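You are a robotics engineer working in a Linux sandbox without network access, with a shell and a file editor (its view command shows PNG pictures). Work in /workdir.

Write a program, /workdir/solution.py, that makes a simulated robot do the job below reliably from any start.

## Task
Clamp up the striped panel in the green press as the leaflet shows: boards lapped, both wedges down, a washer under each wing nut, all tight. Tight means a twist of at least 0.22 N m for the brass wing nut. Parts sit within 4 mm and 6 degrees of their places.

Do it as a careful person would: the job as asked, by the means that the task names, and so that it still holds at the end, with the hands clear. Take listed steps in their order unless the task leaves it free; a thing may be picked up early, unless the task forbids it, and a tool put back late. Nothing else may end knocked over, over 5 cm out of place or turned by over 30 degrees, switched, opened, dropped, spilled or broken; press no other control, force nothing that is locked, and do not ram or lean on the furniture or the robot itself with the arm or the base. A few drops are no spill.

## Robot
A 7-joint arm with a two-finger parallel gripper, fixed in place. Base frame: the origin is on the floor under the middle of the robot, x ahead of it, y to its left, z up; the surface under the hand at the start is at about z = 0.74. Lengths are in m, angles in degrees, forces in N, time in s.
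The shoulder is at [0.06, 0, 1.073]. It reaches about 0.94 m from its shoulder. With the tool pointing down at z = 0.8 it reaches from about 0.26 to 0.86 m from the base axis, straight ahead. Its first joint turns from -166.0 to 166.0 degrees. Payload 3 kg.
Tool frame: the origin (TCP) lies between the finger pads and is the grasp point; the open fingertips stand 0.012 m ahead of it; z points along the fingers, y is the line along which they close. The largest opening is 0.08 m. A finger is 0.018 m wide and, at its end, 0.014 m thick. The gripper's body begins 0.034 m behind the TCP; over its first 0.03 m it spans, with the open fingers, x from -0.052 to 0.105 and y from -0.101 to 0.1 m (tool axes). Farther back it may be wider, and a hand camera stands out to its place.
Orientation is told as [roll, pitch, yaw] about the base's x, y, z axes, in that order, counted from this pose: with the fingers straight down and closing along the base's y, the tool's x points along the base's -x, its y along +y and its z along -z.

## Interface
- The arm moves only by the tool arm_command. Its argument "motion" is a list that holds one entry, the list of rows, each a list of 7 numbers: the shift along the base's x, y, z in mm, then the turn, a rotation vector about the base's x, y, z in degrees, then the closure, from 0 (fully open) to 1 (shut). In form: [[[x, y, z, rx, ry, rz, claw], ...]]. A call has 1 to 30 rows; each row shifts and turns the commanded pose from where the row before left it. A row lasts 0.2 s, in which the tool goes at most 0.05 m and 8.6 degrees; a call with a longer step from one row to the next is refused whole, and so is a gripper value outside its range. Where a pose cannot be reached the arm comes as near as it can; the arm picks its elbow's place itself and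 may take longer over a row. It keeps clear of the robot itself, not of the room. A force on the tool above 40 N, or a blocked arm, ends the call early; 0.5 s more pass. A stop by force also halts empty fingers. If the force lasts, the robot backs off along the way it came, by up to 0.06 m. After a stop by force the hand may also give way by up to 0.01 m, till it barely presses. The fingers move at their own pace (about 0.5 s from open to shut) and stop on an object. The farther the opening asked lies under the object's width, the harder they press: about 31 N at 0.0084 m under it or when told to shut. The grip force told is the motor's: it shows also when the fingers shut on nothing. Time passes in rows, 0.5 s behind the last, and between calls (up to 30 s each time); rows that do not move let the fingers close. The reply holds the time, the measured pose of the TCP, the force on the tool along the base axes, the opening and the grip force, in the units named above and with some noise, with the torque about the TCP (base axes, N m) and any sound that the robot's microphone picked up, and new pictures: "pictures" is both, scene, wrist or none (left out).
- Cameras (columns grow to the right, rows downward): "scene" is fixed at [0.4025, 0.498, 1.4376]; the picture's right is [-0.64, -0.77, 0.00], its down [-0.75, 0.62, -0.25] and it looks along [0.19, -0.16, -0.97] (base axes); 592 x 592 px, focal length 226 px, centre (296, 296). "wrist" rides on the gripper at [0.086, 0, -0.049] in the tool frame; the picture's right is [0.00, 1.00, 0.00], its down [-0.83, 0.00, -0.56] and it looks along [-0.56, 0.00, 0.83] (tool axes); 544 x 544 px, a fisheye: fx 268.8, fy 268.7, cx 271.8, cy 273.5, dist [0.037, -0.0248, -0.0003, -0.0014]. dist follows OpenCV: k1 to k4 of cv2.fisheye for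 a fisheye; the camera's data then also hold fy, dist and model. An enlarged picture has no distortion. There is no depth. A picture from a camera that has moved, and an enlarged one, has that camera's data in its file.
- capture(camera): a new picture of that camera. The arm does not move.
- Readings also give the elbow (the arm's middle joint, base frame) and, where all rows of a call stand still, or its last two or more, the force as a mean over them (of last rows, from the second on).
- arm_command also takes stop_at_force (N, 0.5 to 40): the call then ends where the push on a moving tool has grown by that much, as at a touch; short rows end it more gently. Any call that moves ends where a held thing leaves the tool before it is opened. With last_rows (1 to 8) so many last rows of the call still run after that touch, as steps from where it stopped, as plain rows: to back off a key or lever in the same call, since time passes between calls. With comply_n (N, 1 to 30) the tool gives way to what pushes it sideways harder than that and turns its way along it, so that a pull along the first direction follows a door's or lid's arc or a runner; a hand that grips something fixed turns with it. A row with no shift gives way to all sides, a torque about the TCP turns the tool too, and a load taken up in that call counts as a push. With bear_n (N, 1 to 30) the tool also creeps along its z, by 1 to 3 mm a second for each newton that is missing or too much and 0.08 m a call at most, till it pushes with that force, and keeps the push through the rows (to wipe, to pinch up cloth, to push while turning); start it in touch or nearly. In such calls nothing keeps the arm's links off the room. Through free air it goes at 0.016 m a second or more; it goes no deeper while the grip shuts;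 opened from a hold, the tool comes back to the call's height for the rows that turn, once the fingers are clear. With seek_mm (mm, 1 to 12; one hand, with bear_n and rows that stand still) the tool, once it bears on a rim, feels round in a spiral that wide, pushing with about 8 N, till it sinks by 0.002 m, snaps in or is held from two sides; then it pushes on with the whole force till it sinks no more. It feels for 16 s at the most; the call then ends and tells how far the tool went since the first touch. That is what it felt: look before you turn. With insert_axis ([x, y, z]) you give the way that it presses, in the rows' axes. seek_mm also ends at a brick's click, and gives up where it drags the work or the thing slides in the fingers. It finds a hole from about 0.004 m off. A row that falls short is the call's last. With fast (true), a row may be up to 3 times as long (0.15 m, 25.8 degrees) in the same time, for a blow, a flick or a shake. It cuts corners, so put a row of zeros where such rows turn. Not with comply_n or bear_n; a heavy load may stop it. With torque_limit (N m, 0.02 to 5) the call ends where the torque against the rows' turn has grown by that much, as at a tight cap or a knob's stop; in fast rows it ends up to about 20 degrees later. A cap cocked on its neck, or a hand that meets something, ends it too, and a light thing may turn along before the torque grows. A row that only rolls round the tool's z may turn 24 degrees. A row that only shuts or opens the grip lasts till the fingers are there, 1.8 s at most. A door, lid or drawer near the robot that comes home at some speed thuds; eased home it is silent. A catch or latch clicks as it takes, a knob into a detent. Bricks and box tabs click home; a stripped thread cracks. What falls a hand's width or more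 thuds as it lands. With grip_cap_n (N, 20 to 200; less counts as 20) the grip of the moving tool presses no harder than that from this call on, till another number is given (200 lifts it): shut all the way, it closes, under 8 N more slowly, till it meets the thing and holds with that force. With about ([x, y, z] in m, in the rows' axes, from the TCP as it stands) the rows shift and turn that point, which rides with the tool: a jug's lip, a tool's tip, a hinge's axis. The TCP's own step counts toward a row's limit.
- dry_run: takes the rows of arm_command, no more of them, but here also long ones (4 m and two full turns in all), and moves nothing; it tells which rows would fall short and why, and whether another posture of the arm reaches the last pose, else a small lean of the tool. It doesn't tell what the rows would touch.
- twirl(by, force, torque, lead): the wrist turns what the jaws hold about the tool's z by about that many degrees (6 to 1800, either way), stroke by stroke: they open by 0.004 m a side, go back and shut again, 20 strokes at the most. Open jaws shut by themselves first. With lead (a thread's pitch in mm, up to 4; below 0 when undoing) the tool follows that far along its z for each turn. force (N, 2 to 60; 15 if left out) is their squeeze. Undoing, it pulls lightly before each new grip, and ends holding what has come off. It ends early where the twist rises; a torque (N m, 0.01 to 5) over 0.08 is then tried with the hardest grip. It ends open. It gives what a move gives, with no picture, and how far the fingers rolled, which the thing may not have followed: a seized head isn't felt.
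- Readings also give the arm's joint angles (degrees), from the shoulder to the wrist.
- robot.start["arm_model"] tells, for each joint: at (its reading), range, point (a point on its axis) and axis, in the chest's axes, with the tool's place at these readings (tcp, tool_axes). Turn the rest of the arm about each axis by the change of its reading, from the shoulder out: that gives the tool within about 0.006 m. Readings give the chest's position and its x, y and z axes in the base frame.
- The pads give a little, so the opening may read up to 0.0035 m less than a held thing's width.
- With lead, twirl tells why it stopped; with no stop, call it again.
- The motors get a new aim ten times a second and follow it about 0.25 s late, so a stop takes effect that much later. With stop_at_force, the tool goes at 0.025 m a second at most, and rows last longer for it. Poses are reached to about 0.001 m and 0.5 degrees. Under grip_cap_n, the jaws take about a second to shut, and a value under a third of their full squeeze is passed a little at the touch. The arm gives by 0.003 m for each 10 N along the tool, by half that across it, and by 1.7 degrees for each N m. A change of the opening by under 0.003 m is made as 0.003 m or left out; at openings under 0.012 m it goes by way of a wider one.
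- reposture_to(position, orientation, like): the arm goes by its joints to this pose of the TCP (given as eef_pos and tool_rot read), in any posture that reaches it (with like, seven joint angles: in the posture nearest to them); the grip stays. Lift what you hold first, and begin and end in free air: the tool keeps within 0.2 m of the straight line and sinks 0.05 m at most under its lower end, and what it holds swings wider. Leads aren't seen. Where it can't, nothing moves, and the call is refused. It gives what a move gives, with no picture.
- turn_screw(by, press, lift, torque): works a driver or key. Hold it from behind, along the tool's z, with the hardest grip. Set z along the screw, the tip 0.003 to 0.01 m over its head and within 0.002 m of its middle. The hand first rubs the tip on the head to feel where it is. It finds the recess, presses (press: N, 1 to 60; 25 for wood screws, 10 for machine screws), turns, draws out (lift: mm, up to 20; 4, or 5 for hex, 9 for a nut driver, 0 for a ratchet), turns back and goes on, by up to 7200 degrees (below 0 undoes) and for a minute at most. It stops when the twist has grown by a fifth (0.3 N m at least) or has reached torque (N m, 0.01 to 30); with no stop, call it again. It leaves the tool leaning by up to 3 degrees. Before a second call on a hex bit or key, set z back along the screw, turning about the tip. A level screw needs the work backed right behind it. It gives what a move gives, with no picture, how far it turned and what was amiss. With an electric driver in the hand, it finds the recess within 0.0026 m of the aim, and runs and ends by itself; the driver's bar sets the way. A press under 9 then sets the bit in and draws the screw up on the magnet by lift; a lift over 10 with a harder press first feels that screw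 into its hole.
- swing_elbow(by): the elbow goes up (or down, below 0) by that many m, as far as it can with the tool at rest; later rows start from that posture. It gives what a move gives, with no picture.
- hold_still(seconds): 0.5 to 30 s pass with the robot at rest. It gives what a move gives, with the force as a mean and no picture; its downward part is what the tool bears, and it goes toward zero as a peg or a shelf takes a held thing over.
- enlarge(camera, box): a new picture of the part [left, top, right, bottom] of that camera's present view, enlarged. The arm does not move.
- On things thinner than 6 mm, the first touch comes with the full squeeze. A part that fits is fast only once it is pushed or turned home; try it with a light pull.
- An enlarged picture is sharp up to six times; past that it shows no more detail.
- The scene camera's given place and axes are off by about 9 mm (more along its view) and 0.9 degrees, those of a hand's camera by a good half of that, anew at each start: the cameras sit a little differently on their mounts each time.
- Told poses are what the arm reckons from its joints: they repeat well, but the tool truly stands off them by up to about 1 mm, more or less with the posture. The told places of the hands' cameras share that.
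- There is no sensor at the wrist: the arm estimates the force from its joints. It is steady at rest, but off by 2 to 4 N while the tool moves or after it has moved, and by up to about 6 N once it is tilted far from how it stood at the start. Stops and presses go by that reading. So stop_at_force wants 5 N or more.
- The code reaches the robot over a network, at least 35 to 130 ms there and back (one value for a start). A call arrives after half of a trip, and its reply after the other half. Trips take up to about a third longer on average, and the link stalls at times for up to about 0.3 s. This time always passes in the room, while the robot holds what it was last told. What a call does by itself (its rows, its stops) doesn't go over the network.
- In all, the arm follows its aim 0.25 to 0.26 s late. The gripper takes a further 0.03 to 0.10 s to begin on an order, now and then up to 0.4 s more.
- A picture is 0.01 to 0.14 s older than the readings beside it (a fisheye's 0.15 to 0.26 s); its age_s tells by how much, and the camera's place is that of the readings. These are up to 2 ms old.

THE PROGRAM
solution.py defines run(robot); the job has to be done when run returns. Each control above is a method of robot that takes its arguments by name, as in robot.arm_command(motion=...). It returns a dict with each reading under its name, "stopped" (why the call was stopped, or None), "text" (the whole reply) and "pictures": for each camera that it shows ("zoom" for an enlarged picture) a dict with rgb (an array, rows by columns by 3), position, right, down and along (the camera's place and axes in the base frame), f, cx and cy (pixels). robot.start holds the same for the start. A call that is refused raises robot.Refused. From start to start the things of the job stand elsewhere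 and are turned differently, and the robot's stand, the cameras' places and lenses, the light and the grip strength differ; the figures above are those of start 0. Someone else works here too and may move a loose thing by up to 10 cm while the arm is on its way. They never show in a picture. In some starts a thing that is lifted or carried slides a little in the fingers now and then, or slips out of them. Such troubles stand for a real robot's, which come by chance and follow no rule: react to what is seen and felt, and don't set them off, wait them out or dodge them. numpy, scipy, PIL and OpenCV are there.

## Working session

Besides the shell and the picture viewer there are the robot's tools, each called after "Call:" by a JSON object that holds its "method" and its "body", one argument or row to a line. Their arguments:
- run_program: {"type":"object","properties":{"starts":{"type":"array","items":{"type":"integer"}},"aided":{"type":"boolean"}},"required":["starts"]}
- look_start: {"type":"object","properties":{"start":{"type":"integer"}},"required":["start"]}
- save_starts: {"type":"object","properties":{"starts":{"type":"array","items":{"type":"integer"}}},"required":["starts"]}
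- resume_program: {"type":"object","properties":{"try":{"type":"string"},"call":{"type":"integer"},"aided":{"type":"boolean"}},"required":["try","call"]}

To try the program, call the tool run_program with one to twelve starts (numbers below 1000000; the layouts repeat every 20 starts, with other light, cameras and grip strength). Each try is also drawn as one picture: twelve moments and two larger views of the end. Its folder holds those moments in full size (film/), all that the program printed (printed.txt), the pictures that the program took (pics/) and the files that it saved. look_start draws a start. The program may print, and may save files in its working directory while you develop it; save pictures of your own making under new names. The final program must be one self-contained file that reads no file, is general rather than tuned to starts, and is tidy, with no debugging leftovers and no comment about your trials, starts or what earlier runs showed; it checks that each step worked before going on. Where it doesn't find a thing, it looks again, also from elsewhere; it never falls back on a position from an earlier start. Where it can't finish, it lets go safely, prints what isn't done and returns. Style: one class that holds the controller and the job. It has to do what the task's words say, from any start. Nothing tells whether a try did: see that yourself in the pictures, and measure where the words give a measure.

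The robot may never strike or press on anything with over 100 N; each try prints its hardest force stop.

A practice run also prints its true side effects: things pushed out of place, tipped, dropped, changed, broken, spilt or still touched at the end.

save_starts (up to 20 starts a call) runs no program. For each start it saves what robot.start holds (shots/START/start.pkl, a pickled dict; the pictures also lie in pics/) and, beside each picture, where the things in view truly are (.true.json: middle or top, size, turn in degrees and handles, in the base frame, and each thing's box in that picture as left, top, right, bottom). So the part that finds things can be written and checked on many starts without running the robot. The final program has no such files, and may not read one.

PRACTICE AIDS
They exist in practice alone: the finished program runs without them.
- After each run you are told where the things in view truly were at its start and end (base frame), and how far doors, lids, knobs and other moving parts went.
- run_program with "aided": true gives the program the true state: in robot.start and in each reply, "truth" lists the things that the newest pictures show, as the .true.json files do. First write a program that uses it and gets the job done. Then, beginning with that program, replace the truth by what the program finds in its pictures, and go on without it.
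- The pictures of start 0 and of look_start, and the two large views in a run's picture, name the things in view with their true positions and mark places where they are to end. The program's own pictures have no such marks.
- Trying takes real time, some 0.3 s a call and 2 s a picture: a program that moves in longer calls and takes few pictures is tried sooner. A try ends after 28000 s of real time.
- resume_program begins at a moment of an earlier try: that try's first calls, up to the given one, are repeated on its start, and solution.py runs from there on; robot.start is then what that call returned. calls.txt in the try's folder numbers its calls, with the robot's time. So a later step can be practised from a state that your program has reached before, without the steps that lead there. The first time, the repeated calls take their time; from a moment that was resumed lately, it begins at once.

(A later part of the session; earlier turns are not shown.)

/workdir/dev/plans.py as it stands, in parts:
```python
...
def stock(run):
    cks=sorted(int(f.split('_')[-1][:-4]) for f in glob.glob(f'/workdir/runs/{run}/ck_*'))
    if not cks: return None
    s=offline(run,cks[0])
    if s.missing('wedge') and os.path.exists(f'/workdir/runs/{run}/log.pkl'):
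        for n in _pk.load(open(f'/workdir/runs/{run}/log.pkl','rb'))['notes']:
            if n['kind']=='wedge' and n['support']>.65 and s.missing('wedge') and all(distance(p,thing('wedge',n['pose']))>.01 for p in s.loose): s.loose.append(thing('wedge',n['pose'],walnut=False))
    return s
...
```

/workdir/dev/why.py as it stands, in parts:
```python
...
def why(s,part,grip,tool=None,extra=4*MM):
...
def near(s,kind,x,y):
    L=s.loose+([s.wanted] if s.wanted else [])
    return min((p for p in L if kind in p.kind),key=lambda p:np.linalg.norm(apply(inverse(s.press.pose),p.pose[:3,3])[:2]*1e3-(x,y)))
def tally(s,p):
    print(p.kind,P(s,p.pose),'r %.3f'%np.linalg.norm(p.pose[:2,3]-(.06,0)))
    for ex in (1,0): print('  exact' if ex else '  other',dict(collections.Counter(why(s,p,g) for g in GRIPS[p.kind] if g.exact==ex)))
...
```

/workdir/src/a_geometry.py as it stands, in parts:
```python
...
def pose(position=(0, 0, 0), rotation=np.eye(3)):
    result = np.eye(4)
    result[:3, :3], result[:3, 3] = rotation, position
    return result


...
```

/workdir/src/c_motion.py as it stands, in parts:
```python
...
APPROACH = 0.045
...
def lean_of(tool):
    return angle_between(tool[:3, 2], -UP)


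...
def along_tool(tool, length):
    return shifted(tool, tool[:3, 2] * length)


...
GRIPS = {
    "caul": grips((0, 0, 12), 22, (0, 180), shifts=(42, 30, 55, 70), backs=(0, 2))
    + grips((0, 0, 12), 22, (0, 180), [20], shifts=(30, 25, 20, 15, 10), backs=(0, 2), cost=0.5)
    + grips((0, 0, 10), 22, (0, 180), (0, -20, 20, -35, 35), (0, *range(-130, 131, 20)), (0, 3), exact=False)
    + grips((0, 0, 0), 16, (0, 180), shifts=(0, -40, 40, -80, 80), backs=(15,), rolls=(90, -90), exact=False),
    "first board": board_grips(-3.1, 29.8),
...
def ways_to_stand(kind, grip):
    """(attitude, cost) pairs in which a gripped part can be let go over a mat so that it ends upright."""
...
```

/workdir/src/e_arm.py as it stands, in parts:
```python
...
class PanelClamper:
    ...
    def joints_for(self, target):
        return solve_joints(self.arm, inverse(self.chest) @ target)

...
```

```bash
cd /workdir && cat src/h_job.py src/z_run.py
```

```text
    # ------------------------------------------------------------ the panel and the wedges

    def lay_cauls(self, height):
        for y in (56, -56):
            self.install(order("caul", 0, y, height), self.put)

    def close_panel(self):
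        """Pushes the boards that are in the press together, against the fence."""
        boards = [part for part in self.placed if family_of(part.kind) == "board"]
        places = FIRST_BOARD_X + BOARD_PITCH * np.arange(len(boards))
        free = boards[-1].seat[0, 3] / MM + 38
        self.set_opening(0)
        self.travel(self.hand_at(free, 0, 55))
        self.lower(self.hand_at(free, 0, 30.5))
        self.move(self.hand_at(places[-1] + 29.5, 0, 30.5), stride=1.2, rest=2, stop_at_force=10)
        self.move(self.hand_at(free, 0, 30.5), self.hand_at(free, 0, 60), self.hand_at(places[-1], -10, 85),
                  stride=10, rest=2)
        for board, x in zip(boards, places):
            board.seat = pose((x * MM, *board.seat[1:3, 3]))
        self.placed.remove(boards[-1])
        closed = self.see_placed(boards[-1], boards[-1].seat)
        self.count_in(boards[-1])
        if not closed:
            raise Mishap("the boards did not close up")

    def lay_panel(self):
        x = FIRST_BOARD_X
        for kind, walnut in PANEL:
            if kind == "last board":
                self.persist("boards", self.close_panel)
                x = self.placed[-1].seat[0, 3] / MM + BOARD_PITCH
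            board = self.install(order(kind, x + BOARD_GAP, 0, 23.3, (0,), 9, walnut), self.put)
            x = max(board.seat[0, 3] / MM, x + BOARD_GAP / 2) + BOARD_PITCH

    def put_wedge(self, seat, most_drop):
        part = self.held
        self.insert(seat, most_drop, force=20, short=15 * MM)
        seat = shifted(seat, UP * ((self.tool @ part.in_hand)[2, 3] - (self.press.pose @ seat)[2, 3]))
        self.let_go()
        part.pose = self.press.pose @ seat
        return self.count_in(part)

    def press_wedge(self, wedge):
        """Presses a wedge down with the shut fingers, which also measure how far down it is."""
        x, y, z = wedge.seat[:3, 3] / MM
        self.set_opening(0)
        self.travel(self.hand_at(x, y, z + 48))
        for past in (5, 8, 10, 11):
            self.move(self.hand_at(x, y, WEDGE_DOWN - past), stride=1.5, rest=2)
            proud = apply(inverse(self.press.pose), self.tool[:3, 3])[2] / MM - WEDGE_DOWN
            self.move(shifted(self.tool, (past + proud + 4) * MM * UP), stride=10, rest=1)
            if proud < 1:
                break
        wedge.seat[2, 3] = (26.5 + max(proud, 0)) * MM
        wedge.pose = self.press.pose @ wedge.seat
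        if abs(proud) > 3:
            raise Mishap("a wedge is not down in its slot")

    def set_wedges(self):
        wedges = []
        for y in (22, -22):
            wedges.append(self.install(order("wedge", 97.4, y, 30, most_drop=8), self.put_wedge))
            self.persist("wedge", self.press_wedge, wedges[-1])
        for wedge in wedges:
            self.persist("wedge", self.press_wedge, wedge)

    # ------------------------------------------------------------ the washers and the nuts

    def lay_washers(self):
        for x, y, _ in STUDS / MM:
            self.install(order("washer", x, y, 48.4, range(0, 360, 15), 8), self.put)

    def hand_on(self, nut, yaw, rise=0.0):
        return pose(nut.pose[:3, 3] + UP * (NUT_GRIP + rise), tool_axes(yaw))

    def stroke_start(self, nut):
        """The yaw at which the fingers meet the flats of a nut's hub with room for a stroke."""
        least = heading(nut.pose[:3, 3]) + STROKE_END + 45
        return least + (heading(nut.pose[:3, 0]) - NUT_FLATS - least) % 180

    def come_to_nut(self, nut):
        """Brings the open fingers round a nut that stands on its stud, unless they are there."""
        if np.linalg.norm((self.tool - self.hand_on(nut, 0))[:3, 3]) < 8 * MM:
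            return
        self.move(shifted(self.tool, 0.03 * UP), stride=12)
        self.lift_elbow()
        self.set_opening(0.03)
        yaw = self.stroke_start(nut)
        self.travel(self.hand_on(nut, yaw, 0.03), rest=2)
        self.follow_press(self.look(apply(self.tool, block((-60, 90), (-80, 80), (45, 80)) * MM)))
        self.see_nut(nut)
        yaw += wrapped(self.stroke_start(nut) - yaw, 180)
        self.move(self.hand_on(nut, yaw, 0.025))
        if not self.lower(self.hand_on(nut, yaw, 3 * MM)):
            raise Mishap("the fingers did not get round a nut")
        self.set_opening(NUT_SWEEP)

    def grip_nut(self, nut):
        """Winds the open fingers back round a nut and shuts them on its hub."""
        start = self.stroke_start(nut)
        self.command([(0, 0, 3, 0, 0, 0), *roll_rows(start - lean_and_yaw(self.tool)[1])])
        self.move(self.hand_on(nut, start))
        self.settle(self.hand_on(nut, start), 1.2 * MM)
        self.set_opening(0)
        if not 0.014 < self.opening < 0.021:
            raise Mishap("the fingers did not close on a nut's hub")

    def stroke(self, nut, degrees, torque, stride=22.5):
        """Screws the gripped nut on and lets go of it; tells how far it went and whether a torque ended that."""
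        start = lean_and_yaw(self.tool)[1]
        degrees = min(degrees, start - heading(self.tool[:3, 3]) - STROKE_END)
        self.command(roll_rows(-degrees, stride), torque_limit=torque)
        resisted, yaw = "torque" in (self.reading["stopped"] or ""), lean_and_yaw(self.tool)[1]
        self.set_opening(NUT_SWEEP)
        nut.pose = pose(nut.pose[:3, 3] - UP * THREAD_PITCH * (start - yaw) / 360, turn(UP, yaw + NUT_FLATS))
        nut.seat = inverse(self.press.pose) @ nut.pose
        return start - yaw, resisted

    def see_nut(self, nut):
        """Finds a nut on its stud and its gap to the washer, and follows the press if that was dragged."""
        view = self.look(nut.pose[:3, 3] + block((-24, 24), (-24, 24), (-18, 18)) * MM)
        under = min((part for part in self.placed if part.kind == "washer"), key=lambda part: distance(part, nut))
        seen, washer = nut_over_washer(nut, under.pose[2, 3], view)
        if min(seen.support, washer.support) < 0.4:
            raise Mishap("a nut is not seen on its stud")
        nut.gap = (seen.pose - washer.pose)[2, 3] - NUT_OVER_WASHER
        yaw = heading((inverse(self.press.pose) @ seen.pose)[:3, 0])
        nut.seat = pose((*nut.seat[:2, 3], under.seat[2, 3] + NUT_OVER_WASHER + nut.gap), turn(UP, yaw))
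        dragged = unit((seen.pose - nut.pose)[:3, 3] * (1, 1, 0)) * max(0.0, distance(seen, nut) - 1.2 * MM)
        self.shift_press(thing("press", shifted(self.press.pose, dragged)))
        nut.pose = self.press.pose @ nut.seat

    def put_nut(self, seat, most_drop):
        """Sets the held nut on its stud and gives it half a turn."""
        nut = self.held
        self.insert(shifted(seat, -1.5 * MM * UP), most_drop, short=3.5 * MM)
        nut.pose, self.held = self.press.pose @ seat, None
        self.stroke(nut, 180, NUT_TORQUES[0])
        self.see_nut(nut)
        return self.count_in(nut)

    def run_down(self, nut):
        """Screws a nut down till it nearly meets its washer, bearing on it till its thread has taken."""
        self.come_to_nut(nut)
        for _ in range(12):
            if nut.gap < NUT_GAP + 0.25 * MM:
                return
            started = nut.gap < 6.1 * MM
            degrees = min((nut.gap - NUT_GAP) / THREAD_PITCH * 360, 900 if started else 180)
            while degrees > 30:
                self.grip_nut(nut)
                if not started:
                    self.move(shifted(self.tool, -1.5 * MM * UP))
                turned, resisted = self.stroke(nut, degrees, NUT_TORQUES[0])
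                degrees = 0 if resisted else degrees - max(turned, 30)
            self.see_nut(nut)
        raise Mishap("a nut does not run down its stud")

    def tighten(self, nut, torque):
        self.come_to_nut(nut)
        for _ in range(8):
            self.grip_nut(nut)
            _, resisted = self.stroke(nut, 180, torque, stride=6)
            self.see_nut(nut)
            if resisted and nut.gap < 0.8 * MM:
                return
        raise Mishap("a nut does not come tight")

    def screw_nuts(self):
        nuts = []
        for x, y, _ in STUDS / MM:
            nuts.append(self.install(order("nut", x, y, 63.1, range(0, 360, 15), 0), self.put_nut))
            self.persist("nut", self.run_down, nuts[-1])
        for torque, nut in product(NUT_TORQUES, nuts):
            self.persist("nut", self.tighten, nut, torque)

    # ------------------------------------------------------------ the job

    def get_ready(self):
        self.find_press()
        self.locate_leaflet()
        self.take_stock()
        self.furniture += [thing("washer bars", pose((*part.pose[:2, 3], WASHER_BAR_Z))) for part in self.loose
                           if part.kind == "washer" and lowest(part) > MAT_Z + 4 * MM]

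    def stand_clear(self):
        with suppress(Mishap, self.robot.Refused):
            self.free_hand()
        if self.press:
            with suppress(Mishap, self.robot.Refused):
                self.travel(self.hand_at(0, 0, 250))

    def steps(self):
        return [("finding the press and the parts", self.get_ready),
                ("the lower cauls", lambda: self.lay_cauls(8.3)),
                ("the boards", self.lay_panel),
                ("the wedges", self.set_wedges),
                ("the upper cauls", lambda: self.lay_cauls(38.3)),
                ("the washers", self.lay_washers),
                ("the wing nuts", self.screw_nuts)]

    def work(self):
        steps = self.steps()
        try:
            while steps:
                steps[0][1]()
                steps.pop(0)
            print("The panel is clamped up.")
        except (Mishap, self.robot.Refused) as trouble:
            print(f"Stopped because {trouble}. Not done: {', '.join(name for name, _ in steps)}.")
        self.stand_clear()


def run(robot):
    PanelClamper(robot).work()
```

```bash
cd /workdir && cat src/a_geometry.py src/f_stock.py
```

```text
"""Clamps up the striped panel in the green press, in the order of the leaflet.

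Every part is found by fitting its shape to pictures of the wrist camera, is looked at again in
the fingers, and is checked in its place before the next one is fetched. Lengths are in m unless
they are multiplied by MM; poses are 4 x 4 matrices in the base frame.
"""
from bisect import bisect_left
from contextlib import suppress
from copy import copy
from itertools import count, islice, product
from types import SimpleNamespace

import cv2
import numpy as np
from scipy.optimize import least_squares
from scipy.spatial import ConvexHull
from scipy.spatial.transform import Rotation

MM = 1e-3
UP = np.array([0.0, 0.0, 1.0])
FINGERS_DOWN = np.diag([-1.0, 1.0, -1.0])
BENCH_Z = 0.74
MAT_Z = BENCH_Z + 0.008
WASHER_BAR_Z = MAT_Z + 0.008
BENCH_HALF_LENGTH = 0.62
BENCH_FRONT = -0.21
FULL_OPENING = 0.08
FINGERTIP = 0.012
NUT_OVER_WASHER = 7.5 * MM


# ---------------------------------------------------------------- poses

def pose(position=(0, 0, 0), rotation=np.eye(3)):
    result = np.eye(4)
    result[:3, :3], result[:3, 3] = rotation, position
    return result


def turn(axis, degrees):
    return Rotation.from_rotvec(np.asarray(axis, float) * degrees, degrees=True).as_matrix()


def unit(vector):
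    return vector / np.maximum(np.linalg.norm(vector, axis=-1, keepdims=True), 1e-12)


def apply(frame, points):
    return np.asarray(points) @ frame[:3, :3].T + frame[:3, 3]


def inverse(frame):
    return pose(-frame[:3, :3].T @ frame[:3, 3], frame[:3, :3].T)


def shifted(frame, shift):
    return pose(frame[:3, 3] + shift, frame[:3, :3])


def nudged(frame, step):
    """The frame moved by a shift and a rotation vector, both in its own axes."""
    return frame @ pose(step[:3], Rotation.from_rotvec(step[3:]).as_matrix())


def heading(vector):
    return np.degrees(np.arctan2(vector[1], vector[0]))


def wrapped(degrees, period=360):
    return (degrees + period / 2) % period - period / 2


def angle_between(first, second):
    return np.degrees(np.arccos(np.clip(unit(first) @ unit(second), -1, 1)))


def rotation_between(first, second):
    return turn(unit(np.cross(first, second)), angle_between(first, second))


def tool_axes(yaw, pitch=0.0):
    """Fingers down and the camera looking along yaw; pitch above 0 lifts the camera's side."""
    return turn(UP, yaw) @ turn((0, 1, 0), pitch) @ FINGERS_DOWN


# ---------------------------------------------------------------- shapes (corners in mm)

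def block(xs, ys, zs, bevel=0.0, along=2):
    """A box; the bevel runs round its section as seen along the given axis."""
    corners = []
    for signs in np.ndindex(2, 2, 2):
        corner = np.array([span[side] for span, side in zip((xs, ys, zs), signs)], float)
        for axis in {0, 1, 2} - {along}:
            corners.append(corner + np.eye(3)[axis] * bevel * (1 - 2 * signs[axis]))
    return np.unique(corners, axis=0)


def capped_block(xs, ys, height, bevel=0.8):
    """A box that stands on z = 0, with a bevel round its top."""
    inner = [(low + bevel, high - bevel) for low, high in (xs, ys)]
    return np.vstack([block(xs, ys, (0, height - bevel)), block(*inner, (height, height))])


def lathe(profile, x=0.0, y=0.0, sides=32):
    angles = np.linspace(0, 2 * np.pi, sides, endpoint=False)
    return np.vstack([np.c_[x + r * np.cos(angles), y + r * np.sin(angles), np.full(sides, z)]
                      for r, z in profile])


def prism(profile, half_width):
    return np.array([(x, y, z) for x, z in profile for y in (-half_width, half_width)], float)


def make_shape(pieces, spacing, creased=(), holes=(), most_per_edge=200):
    """A union of convex pieces, with the edge points that a camera may see of it.

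    An edge point is a row: place, direction, the normals of its two faces, whether it also shows as
    a crease, and the length (mm) it stands for. Holes are (x, y, z, radius, side) circles across z.
    """
    corners = [np.asarray(piece) * MM for piece in pieces]
    hulls = [ConvexHull(piece) for piece in corners]
    planes = [np.unique(hull.equations.round(7), axis=0) for hull in hulls]
    rows = []
    for index, (points, hull) in enumerate(zip(corners, hulls)):
        own = []
        normals = hull.equations[:, :3]
        for face, neighbours in enumerate(hull.neighbors):
            for apex, other in enumerate(neighbours):
                flatness = normals[face] @ normals[other]
                if other < face or flatness > 0.99999:
                    continue
                start, end = points[np.delete(hull.simplices[face], apex)]
                length = np.linalg.norm(end - start) / MM
                number = min(int(length / spacing + 0.7), most_per_edge)
                upright = np.abs(normals[[face, other], 2]).min() < 0.01
                crease = index in creased and flatness < (0.8 if upright else 0.6)
                own += [[*(start + (end - start) * (k + 0.5) / number), *unit(end - start),
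                         *normals[face], *normals[other], crease, length / number] for k in range(number)]
        own = np.array(own)
        for other, faces in enumerate(planes):
            if other != index:
                gaps = np.sort(own[:, :3] @ faces[:, :3].T + faces[:, 3]) / MM
                on_top = (np.abs(own[:, 2]) < 0.1 * MM) & (corners[other][:, 2].max() < 0.1 * MM)
                own = own[(gaps[:, -1] > 0.3) | (on_top & (gaps[:, -2] < -0.5))]
        rows.append(own)
    for x, y, z, radius, side in holes:
        for angle in np.linspace(0, 2 * np.pi, 24, endpoint=False):
            out = np.array([np.cos(angle), np.sin(angle), 0])
            place = (np.array([x, y, z]) + radius * out) * MM
            rows.append([[*place, *np.cross(UP, out), 0, 0, side, 0, 0, side, True, radius * np.pi / 12]])
    every = np.vstack(corners)
    edges = np.vstack(rows)
    return SimpleNamespace(corners=corners, planes=planes, edges=edges, points=every,
                           skin=np.vstack([every, edges[:, :3]]),
                           boxes=[(piece.min(0), piece.max(0)) for piece in corners],
                           radius=np.linalg.norm(every, axis=1).max())


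STUDS = np.array([(x, y, 62) for x in (132, -132) for y in (56, -56)]) * MM


def press_shape():
    """Origin in the middle of the base's top, x from the fence to the wedge block."""
    pieces = [block((-155, 155), (-95, 95), (-20, 0)),
              capped_block((-100.2, 100.2), (81, 93.2), 21.5),
              capped_block((-100.2, 100.2), (-93.2, -81), 21.5),
              capped_block((-115.4, -101.2), (-40.2, 40.2), 25.8),
              capped_block((109.5, 120.2), (-42.2, 42.2), 25.8)]
    pieces += [capped_block((102, 113), ys, 25.8)
               for ys in ((-42.2, -33.5), (-10.5, 10.5), (33.5, 42.2))]
    pieces += [lathe([(4, 0), (4, 60), (3.2, 61.8)], x, y, 24) for x, y, _ in STUDS / MM]
    return make_shape(pieces, 2.5)


def board_shape(overhang, tongue):
    """The overhang is on top toward -x, the tongue below toward +x."""
    def slab(stands_out, cut_back):
        end = 11.8 if cut_back else 18
        profile = [(-18, stands_out), (-18 + stands_out, 0), (-18, 5.8), (-16.9, 6.85),
                   (end - 1.1, 6.85), (end, 5.8), (end, 0)]
        return prism(profile, 79.5)
    return make_shape([slab(overhang, tongue), -slab(tongue, overhang)], 0.6, creased=(0, 1),
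                      most_per_edge=24)


def wedge_shape():
    """Stands along z, the narrow end down, and tapers across x."""
    def section(inset):
        half = [(10.15 - inset, -26 + inset), (12.45 - inset, 12), (12.65 - inset, 26 - inset)]
        return half + [(-x, z) for x, z in half]
    return make_shape([np.vstack([prism(section(0), 9.9), prism(section(1.1), 11)])], 1.5)


def nut_shape():
    """Origin in the middle of the hub, the wings up and along x."""
    wing = np.array([(7, -4.2), (13.6, -2.2), (19.5, 6.5), (20.1, 12.8), (17.5, 16.1), (12, 16.1),
                     (6.9, 5.5)])
    pieces = [lathe([(9.55, -5.5), (9.55, 5.5)]), prism(wing, 2.37), prism(wing * (-1, 1), 2.37)]
    return make_shape(pieces, 1.2, creased=(0,),
                      holes=[(0, 0, 5.5 * side, 4.15, side) for side in (1, -1)])


def finger_shape():
    """The finger on the +y side, its pad's face on y = 0. Its edges are those of its front."""
    shape = make_shape([block((-9, 9), (0, 14.4), (-7.5, 12)),
                        [(x, y, z) for x in (-10, 10) for y, z in ((7, -6), (15, -6), (14, -26), (27, -26))],
                        block((-11, 11), (14, 28), (-36, -24))], 2.0)
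    tip = [(8.8, y, 10.05, 0, 1, 0) for y in np.arange(1.5, 13, 0.25)]
    sides = [(8.8, y, z, 0, 0, 1) for y in (9.36, 14.35) for z in np.arange(-3, 7, 0.25)]
    shape.marks = np.pad(np.array(tip + sides) * (MM, MM, MM, 1, 1, 1), ((0, 0), (0, 8)))
    return shape


SHAPES = {
    "finger": finger_shape(),
    "palm": make_shape([block((-30, 20), (-101, 101), (-70, -34))], 50),
    "body": make_shape([block((-32, 32), (-101, 101), (-130, -34)),
                        block((-54, -20), (-50, 50), (-130, -45)),
                        block((30, 103), (-50, 50), (-130, -52))], 6),
    "wrist": make_shape([lathe([(40, -62), (70, -25), (70, 25), (40, 62)], sides=10)], 12),
    "washer bars": make_shape([lathe([(24, -8), (24, -2)], sides=8)], 6),
    "wall": make_shape([block((0, 300), (-900, 900), (0, 900))], 900),
    "leaflet": make_shape([prism([(0, 7), (3, 5), (153, 263), (150, 265)], 210)], 6),
    "mat": make_shape([block((-125, 125), (-165, 165), (-8, 0))], 6),
    "press": press_shape(),
    "caul": make_shape([block((-144.7, 144.7), (-11, 11), (-8, 8), 0.5, along=0)], 1.0, creased=(0,),
                       holes=[(x, 0, 7.6 * side, 4.7, side) for x in (-132, 132) for side in (1, -1)],
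                       most_per_edge=50),
    "first board": board_shape(overhang=False, tongue=True),
    "lapped board": board_shape(overhang=True, tongue=True),
    "last board": board_shape(overhang=True, tongue=False),
    "wedge": wedge_shape(),
    "washer": make_shape([lathe([(12.1, -2), (12.1, 2)], sides=48)], 1.2, creased=(0,),
                         holes=[(0, 0, 2 * side, 4.35, side) for side in (1, -1)]),
    "nut": nut_shape(),
}

NUMBERS = count()


def thing(kind, frame, **more):
    return SimpleNamespace(number=next(NUMBERS), kind=kind, shape=SHAPES[kind], pose=frame, **more)


def gap_between(first, second, most=0.02):
    """About how far two parts are apart, up to a most; below 0 where they overlap."""
    if np.linalg.norm(first.pose[:3, 3] - second.pose[:3, 3]) > first.shape.radius + second.shape.radius + most:
        return most
    for one, other in ((first, second), (second, first)):
        points = apply(inverse(other.pose) @ one.pose, one.shape.skin)
        least, greatest = points.min(0), points.max(0)
        for faces, (low, high) in zip(other.shape.planes, other.shape.boxes):
            if (least < high + most).all() and (greatest > low - most).all():
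                beyond = np.maximum(low - points, points - high)
                near = beyond.max(1) < most
                if near.any():
                    outside = np.linalg.norm(np.maximum(beyond[near], 0), axis=1)
                    inside = (points[near] @ faces[:, :3].T + faces[:, 3]).max(1)
                    most = min(most, np.where(outside > 0, np.maximum(inside, outside), inside).min())
                    if most <= 0:
                        return most
    return most


def distance(first, second):
    """How far the middles of two things are apart, seen from above."""
    return np.linalg.norm((first.pose - second.pose)[:2, 3])


def long_axis(part):
    return part.pose[:3, np.ptp(part.shape.points, axis=0).argmax()]


def lowest(part):
    return apply(part.pose, part.shape.points)[:, 2].min()


def height_under(position, parts):
    """The height of the highest surface of the bench or of these parts at a position."""
    height = BENCH_Z
    for part in parts:
        start = apply(inverse(part.pose), (*position[:2], 0))
        for faces in part.shape.planes:
            rise, room = faces[:, :3] @ part.pose[2, :3], -faces[:, 3] - faces[:, :3] @ start
            top = (room[rise > 0.01] / rise[rise > 0.01]).min()
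            if (rise * top < room + 0.1 * MM).all():
                height = max(height, top)
    return height


# ---------------------------------------------------------------- the arm

def arm_frames(model, joints):
    """The joints' points and axes, and the tool's pose, in the chest's axes."""
    frame, points, axes = np.eye(4), [], []
    for point, axis, change in zip(model["point"], model["axis"], joints - model["at"]):
        points.append(apply(frame, point))
        axes.append(frame[:3, :3] @ axis)
        rotation = cv2.Rodrigues(axis * np.radians(change))[0]
        frame = frame @ pose(point - rotation @ point, rotation)
    return np.array(points), np.array(axes), frame @ model["tool"]


def solve_joints(model, target):
    """The elbow-up joint angles that give a tool pose in the chest's axes, or None."""
    low, high = model["range"].T
    azimuth = heading(target[:3, 3] - model["point"][0])
    upright = rotation_between(target[:3, 2], -UP) @ target[:3, :3]
    roll = wrapped(azimuth - heading(-upright[:, 0]) - (low[6] + high[6]) / 2) + (low[6] + high[6]) / 2
    joints = np.array([azimuth, 15, 0, 115, 0, 50, roll], float)
    ease = np.array([1, 1, 0.15, 1, 1, 1, 1])
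    for _ in range(40):
        points, axes, tool = arm_frames(model, joints)
        spin = cv2.Rodrigues(target[:3, :3] @ tool[:3, :3].T)[0].ravel()
        error = np.r_[target[:3, 3] - tool[:3, 3], 0.3 * spin]
        if np.linalg.norm(error) < 0.3 * MM:
            return joints
        jacobian = np.c_[np.cross(axes, tool[:3, 3] - points), 0.3 * axes].T * ease
        step = np.degrees(ease * (jacobian.T @ np.linalg.solve(
            jacobian @ jacobian.T + 1e-4 * np.eye(6), error)))
        joints = np.clip(joints + step * min(1, 25 / np.abs(step).max()), low + 2, high - 2)
    return None

    # ------------------------------------------------------------ taking stock

    @property
    def fixed(self):
        return [self.press, *self.placed]

    @property
    def mats(self):
        return [part for part in self.furniture if part.kind == "mat"]

    def on_press(self, part):
        return height_under(part.pose[:3, 3], [self.press]) > MAT_Z

    def locate_leaflet(self):
        near = self.bench @ pose((0, 0.2, 0), turn(UP, 90))
        span = apply(near, block((-70, 150), (-330, 330), (0, 260)) * MM)
        view, = self.look_round(near[:3, 3], span, heading(near[:3, 0]), [(-0.3, 0, 0.44)], (-10, -20))
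        self.furniture += filter(None, [find_leaflet(view, near)])

    def survey(self, frame, height):
        """Three pictures from high above a stretch of the bench."""
        centre = frame[:3, 3]
        offsets = [(-0.08, 0, height + 0.03), (-0.11, 0.15, height), (-0.11, -0.15, height)]
        rim = centre + lathe([(280, 0)]) * MM
        views = self.look_round(centre, rim, heading(centre), offsets, (10, 0, -10, -20))
        self.lift_elbow()
        return views

    def examine(self, name, rough):
        """Looks closely at a patch; the part of that family which lies there, or None."""
        group, centre = FAMILIES[name], rough[:3, 3]
        half, yaw = max(length for length, _ in group.sizes) / 2, heading(centre)
        if half > 50:
            yaw += wrapped(heading(rough[:3, 0]) - yaw, 180)
        back = 0.09 + 1.3 * half * MM
        offsets = [(-back, 0.085, 0.165), (-0.7 * half * MM, 0, 0.19 + 0.3 * half * MM), (-back, -0.085, 0.165)]
        span = apply(rough, block((-half - 20, half + 20), (-35, 35), (-15, 25)) * MM)
        views = self.look_round(centre, span, yaw, offsets)
        others = self.fixed + self.loose
        for view in views:
            mark_foreground(view, group.material, centre, others)
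        levels = {round(height_under(centre + offset, self.mats + self.fixed), 3)
                  for offset in lattice((20, 20, 0), 20)}
        if name == "washer":
            levels.add(WASHER_BAR_Z)
        part = identify(group, rough, sorted(levels), views, others)
        if part.support < group.least_support or any(gap_between(part, other) < -4 * MM for other in others):
            return None
        part.walnut = name == "board" and is_walnut(part, views)
        return self.tell_board(part, views, others) if name == "board" else part

    def tell_board(self, board, views, others):
        """Tells which of the boards of its wood this one is, and which way round it lies."""
        variants = [thing("lapped board", board.pose @ pose(rotation=spin)) for spin in spins(UP, (0, 180))]
        for variant in variants:
            fit(variant, views, others, reach=3)
        lapped, kind = best_supported(variants), "lapped board"
        if board.walnut:
            known = any(other.kind == "first board" for other in others)
            if self.weigh_ends(lapped, views, others, sides=[-1]) < 0.1 - 0.4 * known:
                kind = "first board"
        elif has_plain_top(lapped, views, others):
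            kind = "last board"
            if self.weigh_ends(lapped, views, others, sides=[-1, 1]) < 0:
                lapped.pose = lapped.pose @ pose(rotation=turn(UP, 180))
        board = thing(kind, lapped.pose, walnut=board.walnut)
        fit(board, views, others, reach=2)
        return board

    def weigh_ends(self, board, views, others, sides):
        """The evidence for an overhang on a board's -x side; looks at its ends till that is clear."""
        def weigh(view):
            return sum(-side * overhang_evidence(board, view, side) for side in sides)

        evidence = sum(map(weigh, views))
        outward = board.pose[:3, 1] * np.sign(board.pose[:2, 1] @ board.pose[:2, 3])
        for ahead, left in ((outward, 0), (-outward, 0.04), (-outward, -0.04)):
            if abs(evidence) < 1.3:
                end = board.pose[:3, 3] - 0.08 * ahead
                with suppress(OutOfReach):
                    view, = self.look_round(end, end + lattice((20, 20, 0), 20), heading(ahead), [(-0.12, left, 0.165)])
                    mark_foreground(view, "wood", end, others)
                    evidence += weigh(view)
        return evidence

    def add_part(self, name, rough):
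        """Adds the part at a patch to the loose ones; tells whether one lies there."""
        count = len(self.loose)
        with suppress(OutOfReach):
            self.loose += filter(None, [self.examine(name, rough)])
        return len(self.loose) > count

    def missing(self, name):
        group = FAMILIES[name]
        return group.count - sum(part.kind in group.kinds for part in self.loose + self.placed)

    def take_stock(self, wanted=None, places=(0.33, -0.33), height=0.34):
        """Finds the loose parts that are not yet known, from above these places beside the press.

        Patches that came to nothing before are only tried again for the wanted family.
        """
        frames = [self.bench @ pose((right, -0.03, MAT_Z - BENCH_Z)) for right in places]
        surveys = [(frame, self.survey(frame, height)) for frame in frames]
        leaflets = [part for part in self.furniture if part.kind == "leaflet"]
        for frame, views in surveys * (not self.mats):
            for view in views:
                mark_foreground(view, "wood", frame[:3, 3], self.fixed)
            self.furniture.append(find_mat(views, frame))
        for name, group in FAMILIES.items():
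            found = []
            for frame, views in surveys * (self.missing(name) > 0):
                for view in views:
                    mark_foreground(view, group.material, frame[:3, 3], self.fixed + self.loose + leaflets)
                found += patches(views, frame[:3, 3], 0.3, BENCH_Z + group.height * MM, group.sizes)
            tries = 6 if name == wanted else 4
            for patch in sorted(found, key=lambda patch: -self.promise(name, patch)):
                if tries and self.missing(name) > 0 and self.promise(name, patch) > (-1 if name == wanted else 0):
                    if not self.add_part(name, patch.pose):
                        self.false_patches.append((name, patch))
                        tries -= 1

    def promise(self, name, patch):
        """How likely a patch is to be a part of that family which is not yet known."""
        right, away, _ = apply(inverse(self.bench), patch.pose[:3, 3])
        if (abs(right) > BENCH_HALF_LENGTH - 0.03 or not BENCH_FRONT - 0.015 < away < 0.3
                or any(distance(part, patch) < 0.02 for part in self.loose)):
            return -np.inf
        corner = SHAPES["mat"].points.max(0)[:2]
        off_mats = min(np.linalg.norm(np.maximum(np.abs(inverse(mat.pose) @ patch.pose)[:2, 3] - corner, 0))
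                       for mat in self.mats)
        in_vain = sum(old_name == name and distance(old, patch) < 0.015 for old_name, old in self.false_patches)
        return patch.score - min(2.5 * off_mats, 0.4) - 0.6 * np.sqrt(in_vain)

    def parts_for(self, place):
        """The loose parts that would fit a place. Where none is known, looks again, also from elsewhere."""
        name = family_of(place.kind)
        for round_number, (places, height) in enumerate([*SEARCH_ROUNDS, (None, None)]):
            parts = [part for part in self.loose if (part.kind, part.walnut) == (place.kind, place.walnut)]
            if parts or places is None:
                return parts
            if round_number or self.missing(name) <= 0:
                self.loose = [part for part in self.loose if family_of(part.kind) != name]
            self.take_stock(name, places, height)

    def find_again(self, part, stayed):
        """Takes stock to find a part; one that has probably stayed is first sought where it was last known."""
        name = family_of(part.kind)
        level = height_under(part.pose[:3, 3], self.mats + self.fixed)
        rough = pose((*part.pose[:2, 3], level + 0.01), turn(UP, heading(long_axis(part))))
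        if not (stayed and self.add_part(name, rough)):
            self.take_stock(name)
```

```bash
cd /workdir && cat dev/plans.py dev/why.py dev/full.py dev/aside.py dev/ed.py dev/fails.sh dev/seg.sh
```

```text
exec(open('/workdir/dev/why.py').read())
import io,contextlib,os
def orders(): return [order('caul',0,y,8.3) for y in(56,-56)]+[order(k,-82.5+30.3*i,0,23.3,(0,),9,w) for i,(k,w) in enumerate(PANEL)]+[order('wedge',97.4,y,30,most_drop=8) for y in(22,-22)]+[order('caul',0,y,38.3) for y in(56,-56)]+[order('washer',x,y,48.4,range(0,360,15),8) for x,y,_ in STUDS/MM]+[order('nut',x,y,63.1,range(0,360,15),0) for x,y,_ in STUDS/MM]
def stock(run):
    cks=sorted(int(f.split('_')[-1][:-4]) for f in glob.glob(f'/workdir/runs/{run}/ck_*'))
    if not cks: return None
    s=offline(run,cks[0])
    if s.missing('wedge') and os.path.exists(f'/workdir/runs/{run}/log.pkl'):
        for n in _pk.load(open(f'/workdir/runs/{run}/log.pkl','rb'))['notes']:
            if n['kind']=='wedge' and n['support']>.65 and s.missing('wedge') and all(distance(p,thing('wedge',n['pose']))>.01 for p in s.loose): s.loose.append(thing('wedge',n['pose'],walnut=False))
    return s
def play(s,upto=99,start=0):
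    out=[]; T=['']; last=[None]
    def pick(q): last[0]=q
    def aside(q):
        p=q.part; T[0]+=f'[c{q.cost:.0f} r{q.risk:.1f} l{lean_of(p.pose@q.grip.pose):.0f} t{angle_between(q.goal[:3,2],UP):.0f} d{q.drop*1e3:.0f}]'; p.pose=settled(p.kind,q.goal,MAT_Z).pose; s.loose.remove(p); s.loose.append(p)
    def push(q): T[0]+=f'[push {(s.press.pose[:2,:2].T@(q.goal-q.part.pose)[:2,3]*1e3).round()}]'; q.part.pose=q.goal
    s.pick,s.lay_aside,s.push,s.lift_elbow=pick,aside,push,lambda:0
    s.parts_for=lambda o:[p for p in s.loose if (p.kind,p.walnut)==(o.kind,o.walnut)]
    for o in orders()[start:upto]:
        T[0]=o.kind[0]
        try:
            with contextlib.redirect_stdout(io.StringIO()): s.fetch(o)
        except Mishap as m: out.append(T[0]+':'+str(m)[:14].upper()); continue
        q=last[0]; p=q.part; out.append(T[0]+(f'{q.drop*1e3:.0f}' if q.drop>.0005 else '')+(f'r{q.risk:.1f}' if q.risk>1.5 else ''))
        s.loose.remove(p); p.pose=s.press.pose@shifted(o.seats[0],UP*{'wedge':-.0035,'nut':-.007}.get(o.kind,0)); s.count_in(p)
    return ' '.join(out)
if len(sys.argv)>1:
  for g in sys.argv[1:]:
    for r in sorted(glob.glob(f'/workdir/runs/{g}')):
        r=os.path.basename(r); s=stock(r); t0=time.time()
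        if s: print(r[-2:],play(s),'%.0fs'%(time.time()-t0),flush=True)
exec(open('/workdir/dev/off.py').read())
import collections
def why(s,part,grip,tool=None,extra=4*MM):
    tool=part.pose@grip.pose if tool is None else tool
    lean=angle_between(tool[:3,2],-UP)
    if lean>60: return 'lean'
    for h in hand_parts(tool,grip.width+extra,'body'):
        if lowest(h)<BENCH_Z+.0005: return h.kind+'/bench'
        for o in s.obstacles(without=part):
            if gap_between(h,o,.006)<.0005: return h.kind+'/'+o.kind
    if not s.reaches(tool): return 'reach' if s.joints_for(tool) is None else 'reach2'
    return 'ok'
def near(s,kind,x,y):
    L=s.loose+([s.wanted] if s.wanted else [])
    return min((p for p in L if kind in p.kind),key=lambda p:np.linalg.norm(apply(inverse(s.press.pose),p.pose[:3,3])[:2]*1e3-(x,y)))
def tally(s,p):
    print(p.kind,P(s,p.pose),'r %.3f'%np.linalg.norm(p.pose[:2,3]-(.06,0)))
    for ex in (1,0): print('  exact' if ex else '  other',dict(collections.Counter(why(s,p,g) for g in GRIPS[p.kind] if g.exact==ex)))
def last(run): return max(int(f.split('_')[-1][:-4]) for f in glob.glob(f'/workdir/runs/{run}/ck_*'))
def before(run,call): return offline(run,max(c for c in (int(f.split('_')[-1][:-4]) for f in glob.glob(f'/workdir/runs/{run}/ck_*')) if c<=call))
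def loadviews(run,want):
    D=_pk.load(open(f'/workdir/runs/{run}/log.pkl','rb')); V=[]
    for v in filter(want,D['views']):
        w=make_view(dict(rgb=cv2.imdecode(v.jpg,1)[...,::-1].copy(),f=v.f,cx=v.centre[0]+.5,cy=v.centre[1]+.5),v.tool,inverse(v.tool)@v.camera,v.opening); w.tag=v.tag; w.parts=[thing(*p) for p in v.parts]; w.call=v.call; V.append(w)
    return V
def run(robot):
    s=PanelClamper(Counting(robot)); quietly(s,s.work)
def run(robot):
    s=PanelClamper(Counting(robot)); LIMIT[0]=1800
    def one(kind):
        s.lift_elbow()
        parts=[p for p in s.loose if family_of(p.kind)==kind and angle_between(p.pose[:3,2],UP)>21]
        plans=[]
        for part in reversed(parts):
            if all(q.cost>30 for q in plans): plans+=filter(None,[s.plan(part,GRIPS[part.kind],s.goals_aside(part),ASIDE_DROP)])
        if not plans: print('NOPLAN' if parts else 'upright',kind); return True
        plan=min(plans,key=lambda q:q.cost); s.pick(plan); s.lay_aside(plan)
    def job():
        s.get_ready()
        for kind in ('nut','wedge','board'):
            for i in range(6):
                if s.persist(kind,one,kind): break
    quietly(s,job)
import glob
def F(k): return glob.glob(f'/workdir/src/{k}_*.py')[0] if len(k)==1 else k
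def sub(f,a,b,n=1):
    f=F(f); s=open(f).read(); assert s.count(a)==1 or (n==0 and a in s),(f,s.count(a),a); open(f,'w').write(s.replace(a,b))
def swap(f,name,new):
    """replace a whole def (module level or method) by new text ('' deletes it)"""
    import re
    f=F(f); s=open(f).read(); m=re.search(r'^( *)def '+name+r'\(',s,re.M); ind=len(m.group(1))
    e=re.compile(r'\n+(?= {0,%d}\S)|\n*\Z'%ind).search(s,s.index('\n',m.end()))
    open(f,'w').write(s[:m.start()]+new.strip('\n')+s[e.start():] if new else s[:m.start()]+s[e.end():])
#!/bin/sh
for d in /workdir/runs/$1*; do echo "## $(basename $d)"; awk '{if(match($0,/\[[0-9]+\]/))c=substr($0,RSTART,RLENGTH)} /^A try|^Stopped|Error|stock \{.+\}/{sub("A try with the ","");sub(" failed","");sub(/; the commanded.*/,"");sub(/Not done.*/,"");sub(/the arm was stopped on its way: stopped in/,"way"); print c,substr($0,1,90)}' $d/out.txt | awk '{k=$0; sub(/^[^ ]* /,"",k); if(k==p)printf " %s",$1; else printf "%s%s",(NR>1?"\n":""),$0; p=k} END{if(NR)print ""}'; done
#!/bin/sh
# seg.sh run from to [width]
awk -v a=$2 -v b=$3 '{if(match($0,/\[[0-9]+\]/))c=substr($0,RSTART+1,RLENGTH-2)+0} c>=a&&c<=b' /workdir/runs/$1/out.txt | sed -E 's/arm_command stopped: stopped in//; s/the force on the tool changed by as much as was aske/touch/; s/ +/ /g; s/\[ /[/g; s/ cpu [0-9.]+//' | cut -c1-${4:-170}
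```

```bash
cd /workdir && cat > /tmp/t1.py <<'E'
import sys; sys.argv=sys.argv[:1]
exec(open('/workdir/dev/plans.py').read())
s=stock('032_start52'); p=near(s,'nut',477,130); tally(s,p)
for g in GRIPS['nut']:
    if why(s,p,g)=='reach2':
        t=p.pose@g.pose; print('%.1f lean %.0f'%(g.cost,lean_of(t)),[None if j is None else j.round()[3:].tolist() for j in (s.joints_for(t),s.joints_for(along_tool(t,-APPROACH)))], len(ways_to_stand('nut',g)))
print(s.arm['range'])
E
python3 /tmp/t1.py | awk 'NR<=3 || NR%3==0 || NR>39'; grep -n "def hand_parts" -A14 src/*.py
```

```text
nut [476.86 130.31  -7.66] [124.    0.7  69.5] r 0.795
  exact {'lean': 12}
  other {'lean': 1792, 'finger/bench': 512, 'body/bench': 14, 'body/wall': 12, 'reach': 25, 'reach2': 32, 'body/washer': 2, 'body/mat': 1, 'body/caul': 2}
9.2 lean 2 [[35.0, -2.0, 66.0, -98.0], [43.0, -2.0, 66.0, -98.0]] 0
9.3 lean 5 [[38.0, -5.0, 64.0, -96.0], [45.0, -5.0, 64.0, -95.0]] 0
9.4 lean 8 [[37.0, -9.0, 64.0, -94.0], [45.0, -9.0, 64.0, -94.0]] 0
9.7 lean 17 [[41.0, -19.0, 62.0, -87.0], [48.0, -19.0, 63.0, -87.0]] 0
10.0 lean 26 [[41.0, -29.0, 63.0, -81.0], [47.0, -29.0, 64.0, -80.0]] 0
10.3 lean 35 [[38.0, -38.0, 66.0, -76.0], [45.0, -38.0, 67.0, -74.0]] 0
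9.7 lean 17 [[41.0, -19.0, 62.0, 93.0], [47.0, -19.0, 63.0, 93.0]] 0
7.4 lean 8 [[38.0, -9.0, 63.0, 86.0], [45.0, -9.0, 64.0, 87.0]] 0
9.3 lean 5 [[35.0, -5.0, 65.0, 84.0], [43.0, -5.0, 65.0, 84.0]] 0
9.2 lean 2 [[30.0, -2.0, 68.0, 81.0], [41.0, -2.0, 67.0, 82.0]] 0
[[-164.  164.]
 [   6.  174.]
 [-164.  164.]
 [ -33.  179.]
 [-209.  119.]]
src/b_vision.py:51:def hand_parts(tool, opening, behind="palm"):
src/b_vision.py-52-    """The fingers, and behind them the palm as the camera sees it or the hand's whole body."""
src/b_vision.py-53-    fingers = [thing("finger", tool @ pose((0, side * opening / 2, 0), np.diag([1, side, 1])))
src/b_vision.py-54-               for side in (1, -1)]
src/b_vision.py-55-    return fingers + [thing(behind, tool)]
src/b_vision.py-56-
src/b_vision.py-57-
src/b_vision.py-58-def hidden(points, eye, part, margin):
src/b_vision.py-59-    """Which points lie behind a part, grown by the margin, as seen from the eye."""
src/b_vision.py-60-    back = inverse(part.pose)
src/b_vision.py-61-    points, eye = apply(back, points), apply(back, eye)
src/b_vision.py-62-    result = np.zeros(len(points), bool)
src/b_vision.py-63-    for faces in part.shape.planes:
src/b_vision.py-64-        start = points @ faces[:, :3].T + faces[:, 3] - margin
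src/b_vision.py-65-        end = faces[:, :3] @ eye + faces[:, 3] - margin
```

```bash
cd /workdir && ls -d runs/03* | xargs -n1 basename | tr '\n' ' '; echo; sh dev/fails.sh 030 | cut -c1-150 | head -70
```

```text
030_start42 030_start45 030_start46 030_start47 030_start49 030_start51 030_start52 030_start53 030_start55 030_start56 030_start57 030_start58 031_start9 032_start21 032_start26 032_start28 032_start30 032_start52 032_start53 032_start56 
## 030_start42
[159] == call 159 t=242 cpu=38 real=411 stock {'wedge': 2}
[461] caul: the caul is no longer where it was.
[692] nut: a nut does not stand on its stud.
[743] nut: the nut has slipped out of the fingers. [780]
[801] nut: the press is no longer where it was.
[810] nut: way row 22: the force on the tool passed its limit at 40 N (the readings are from aft
[813] nut: way row 8: the force on the tool passed its limit at 44 N (the readings are from afte
[813] Stopped because the nut could not be put in its place. 
## 030_start45
[169] == call 169 t=272 cpu=39 real=440 stock {'wedge': 2}
[326] lapped board: way row 4: the held thing left the tool
[362] lapped board: there is no way to take the lapped board. [375] [386] [399] [410] [423]
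[423] Stopped because the lapped board could not be put in its place. 
## 030_start46
[163] == call 163 t=252 cpu=46 real=429 stock {'wedge': 2}
[213] first board: the first board does not sit well in the fingers.
[833] nut: the fingers did not close on a nut's hub.
[863] nut: way row 19: the held thing left the tool
[879] nut: the press is no longer where it was.
[979] nut: way row 14: the held thing left the tool
[1092] nut: the press is no longer where it was. [1120]
[1120] Stopped because the nut could not be put in its place. 
## 030_start47
[163] == call 163 t=234 cpu=37 real=401 stock {'wedge': 1}
[742] nut: the press is no longer where it was.
## 030_start49
[168] == call 168 t=264 cpu=42 real=434 stock {'wedge': 2}
[207] caul: the caul has slid too far in the fingers.
[235] caul: the caul is no longer where it was.
[1061] Stopped because a nut does not stand on its stud. 
## 030_start51
[167] == call 167 t=257 cpu=45 real=437 stock {'wedge': 1}
[199] caul: the caul is no longer where it was.
[308] lapped board: the lapped board did not come up.
[491] wedge: there is no way to take the wedge. [502] [513] [524] [535] [548]
[548] Stopped because the wedge could not be put in its place. 
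## 030_start52
[228] lapped board: the lapped board is no longer where it was.
[311] lapped board: there is no way to take the lapped board. [322] [333] [344] [355] [366]
[366] Stopped because the lapped board could not be put in its place. 
## 030_start53
[151] == call 151 t=247 cpu=37 real=405 stock {'wedge': 2}
[916] nut: the nut does not come to lie as it is needed. [1003]
[1103] nut: there is no way to take the nut. [1114] [1125] [1136] [1147] [1158]
[1158] Stopped because the nut could not be put in its place. 
## 030_start55
[160] == call 160 t=246 cpu=36 real=420 stock {'wedge': 2}
[168] caul: way row 5: the held thing left the tool
[258] first board: the first board is no longer where it was.
[295] first board: way row 5: the held thing left the tool
[513] wedge: the arm did not reach its goal. [525] [537] [549] [561] [573]
[573] Stopped because the wedge could not be put in its place. 
## 030_start56
[161] == call 161 t=265 cpu=39 real=433 stock {'wedge': 2}
[284] lapped board: there is no way to take the lapped board. [295] [306] [317] [330] [341]
[341] Stopped because the lapped board could not be put in its place. 
## 030_start57
[160] == call 160 t=260 cpu=37 real=426 stock {'wedge': 2}
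[416] wedge: way row 8: the arm was blocked (arm near the robot's body)
[533] caul: there is no way to take the caul. [544] [557] [568] [579] [590]
[590] Stopped because the caul could not be put in its place. 
## 030_start58
[151] == call 151 t=219 cpu=35 real=385 stock {'wedge': 2}
[497] caul: the caul is no longer where it was.
[710] nut: the nut did not go in.
[924] nut: a nut does not stand on its stud.
[960] nut: way row 27: the held thing left the tool
[1062] nut: the press is no longer where it was.
[1071] nut: way row 13: the force on the tool passed its limit at 42 N (the readings are from aft
```

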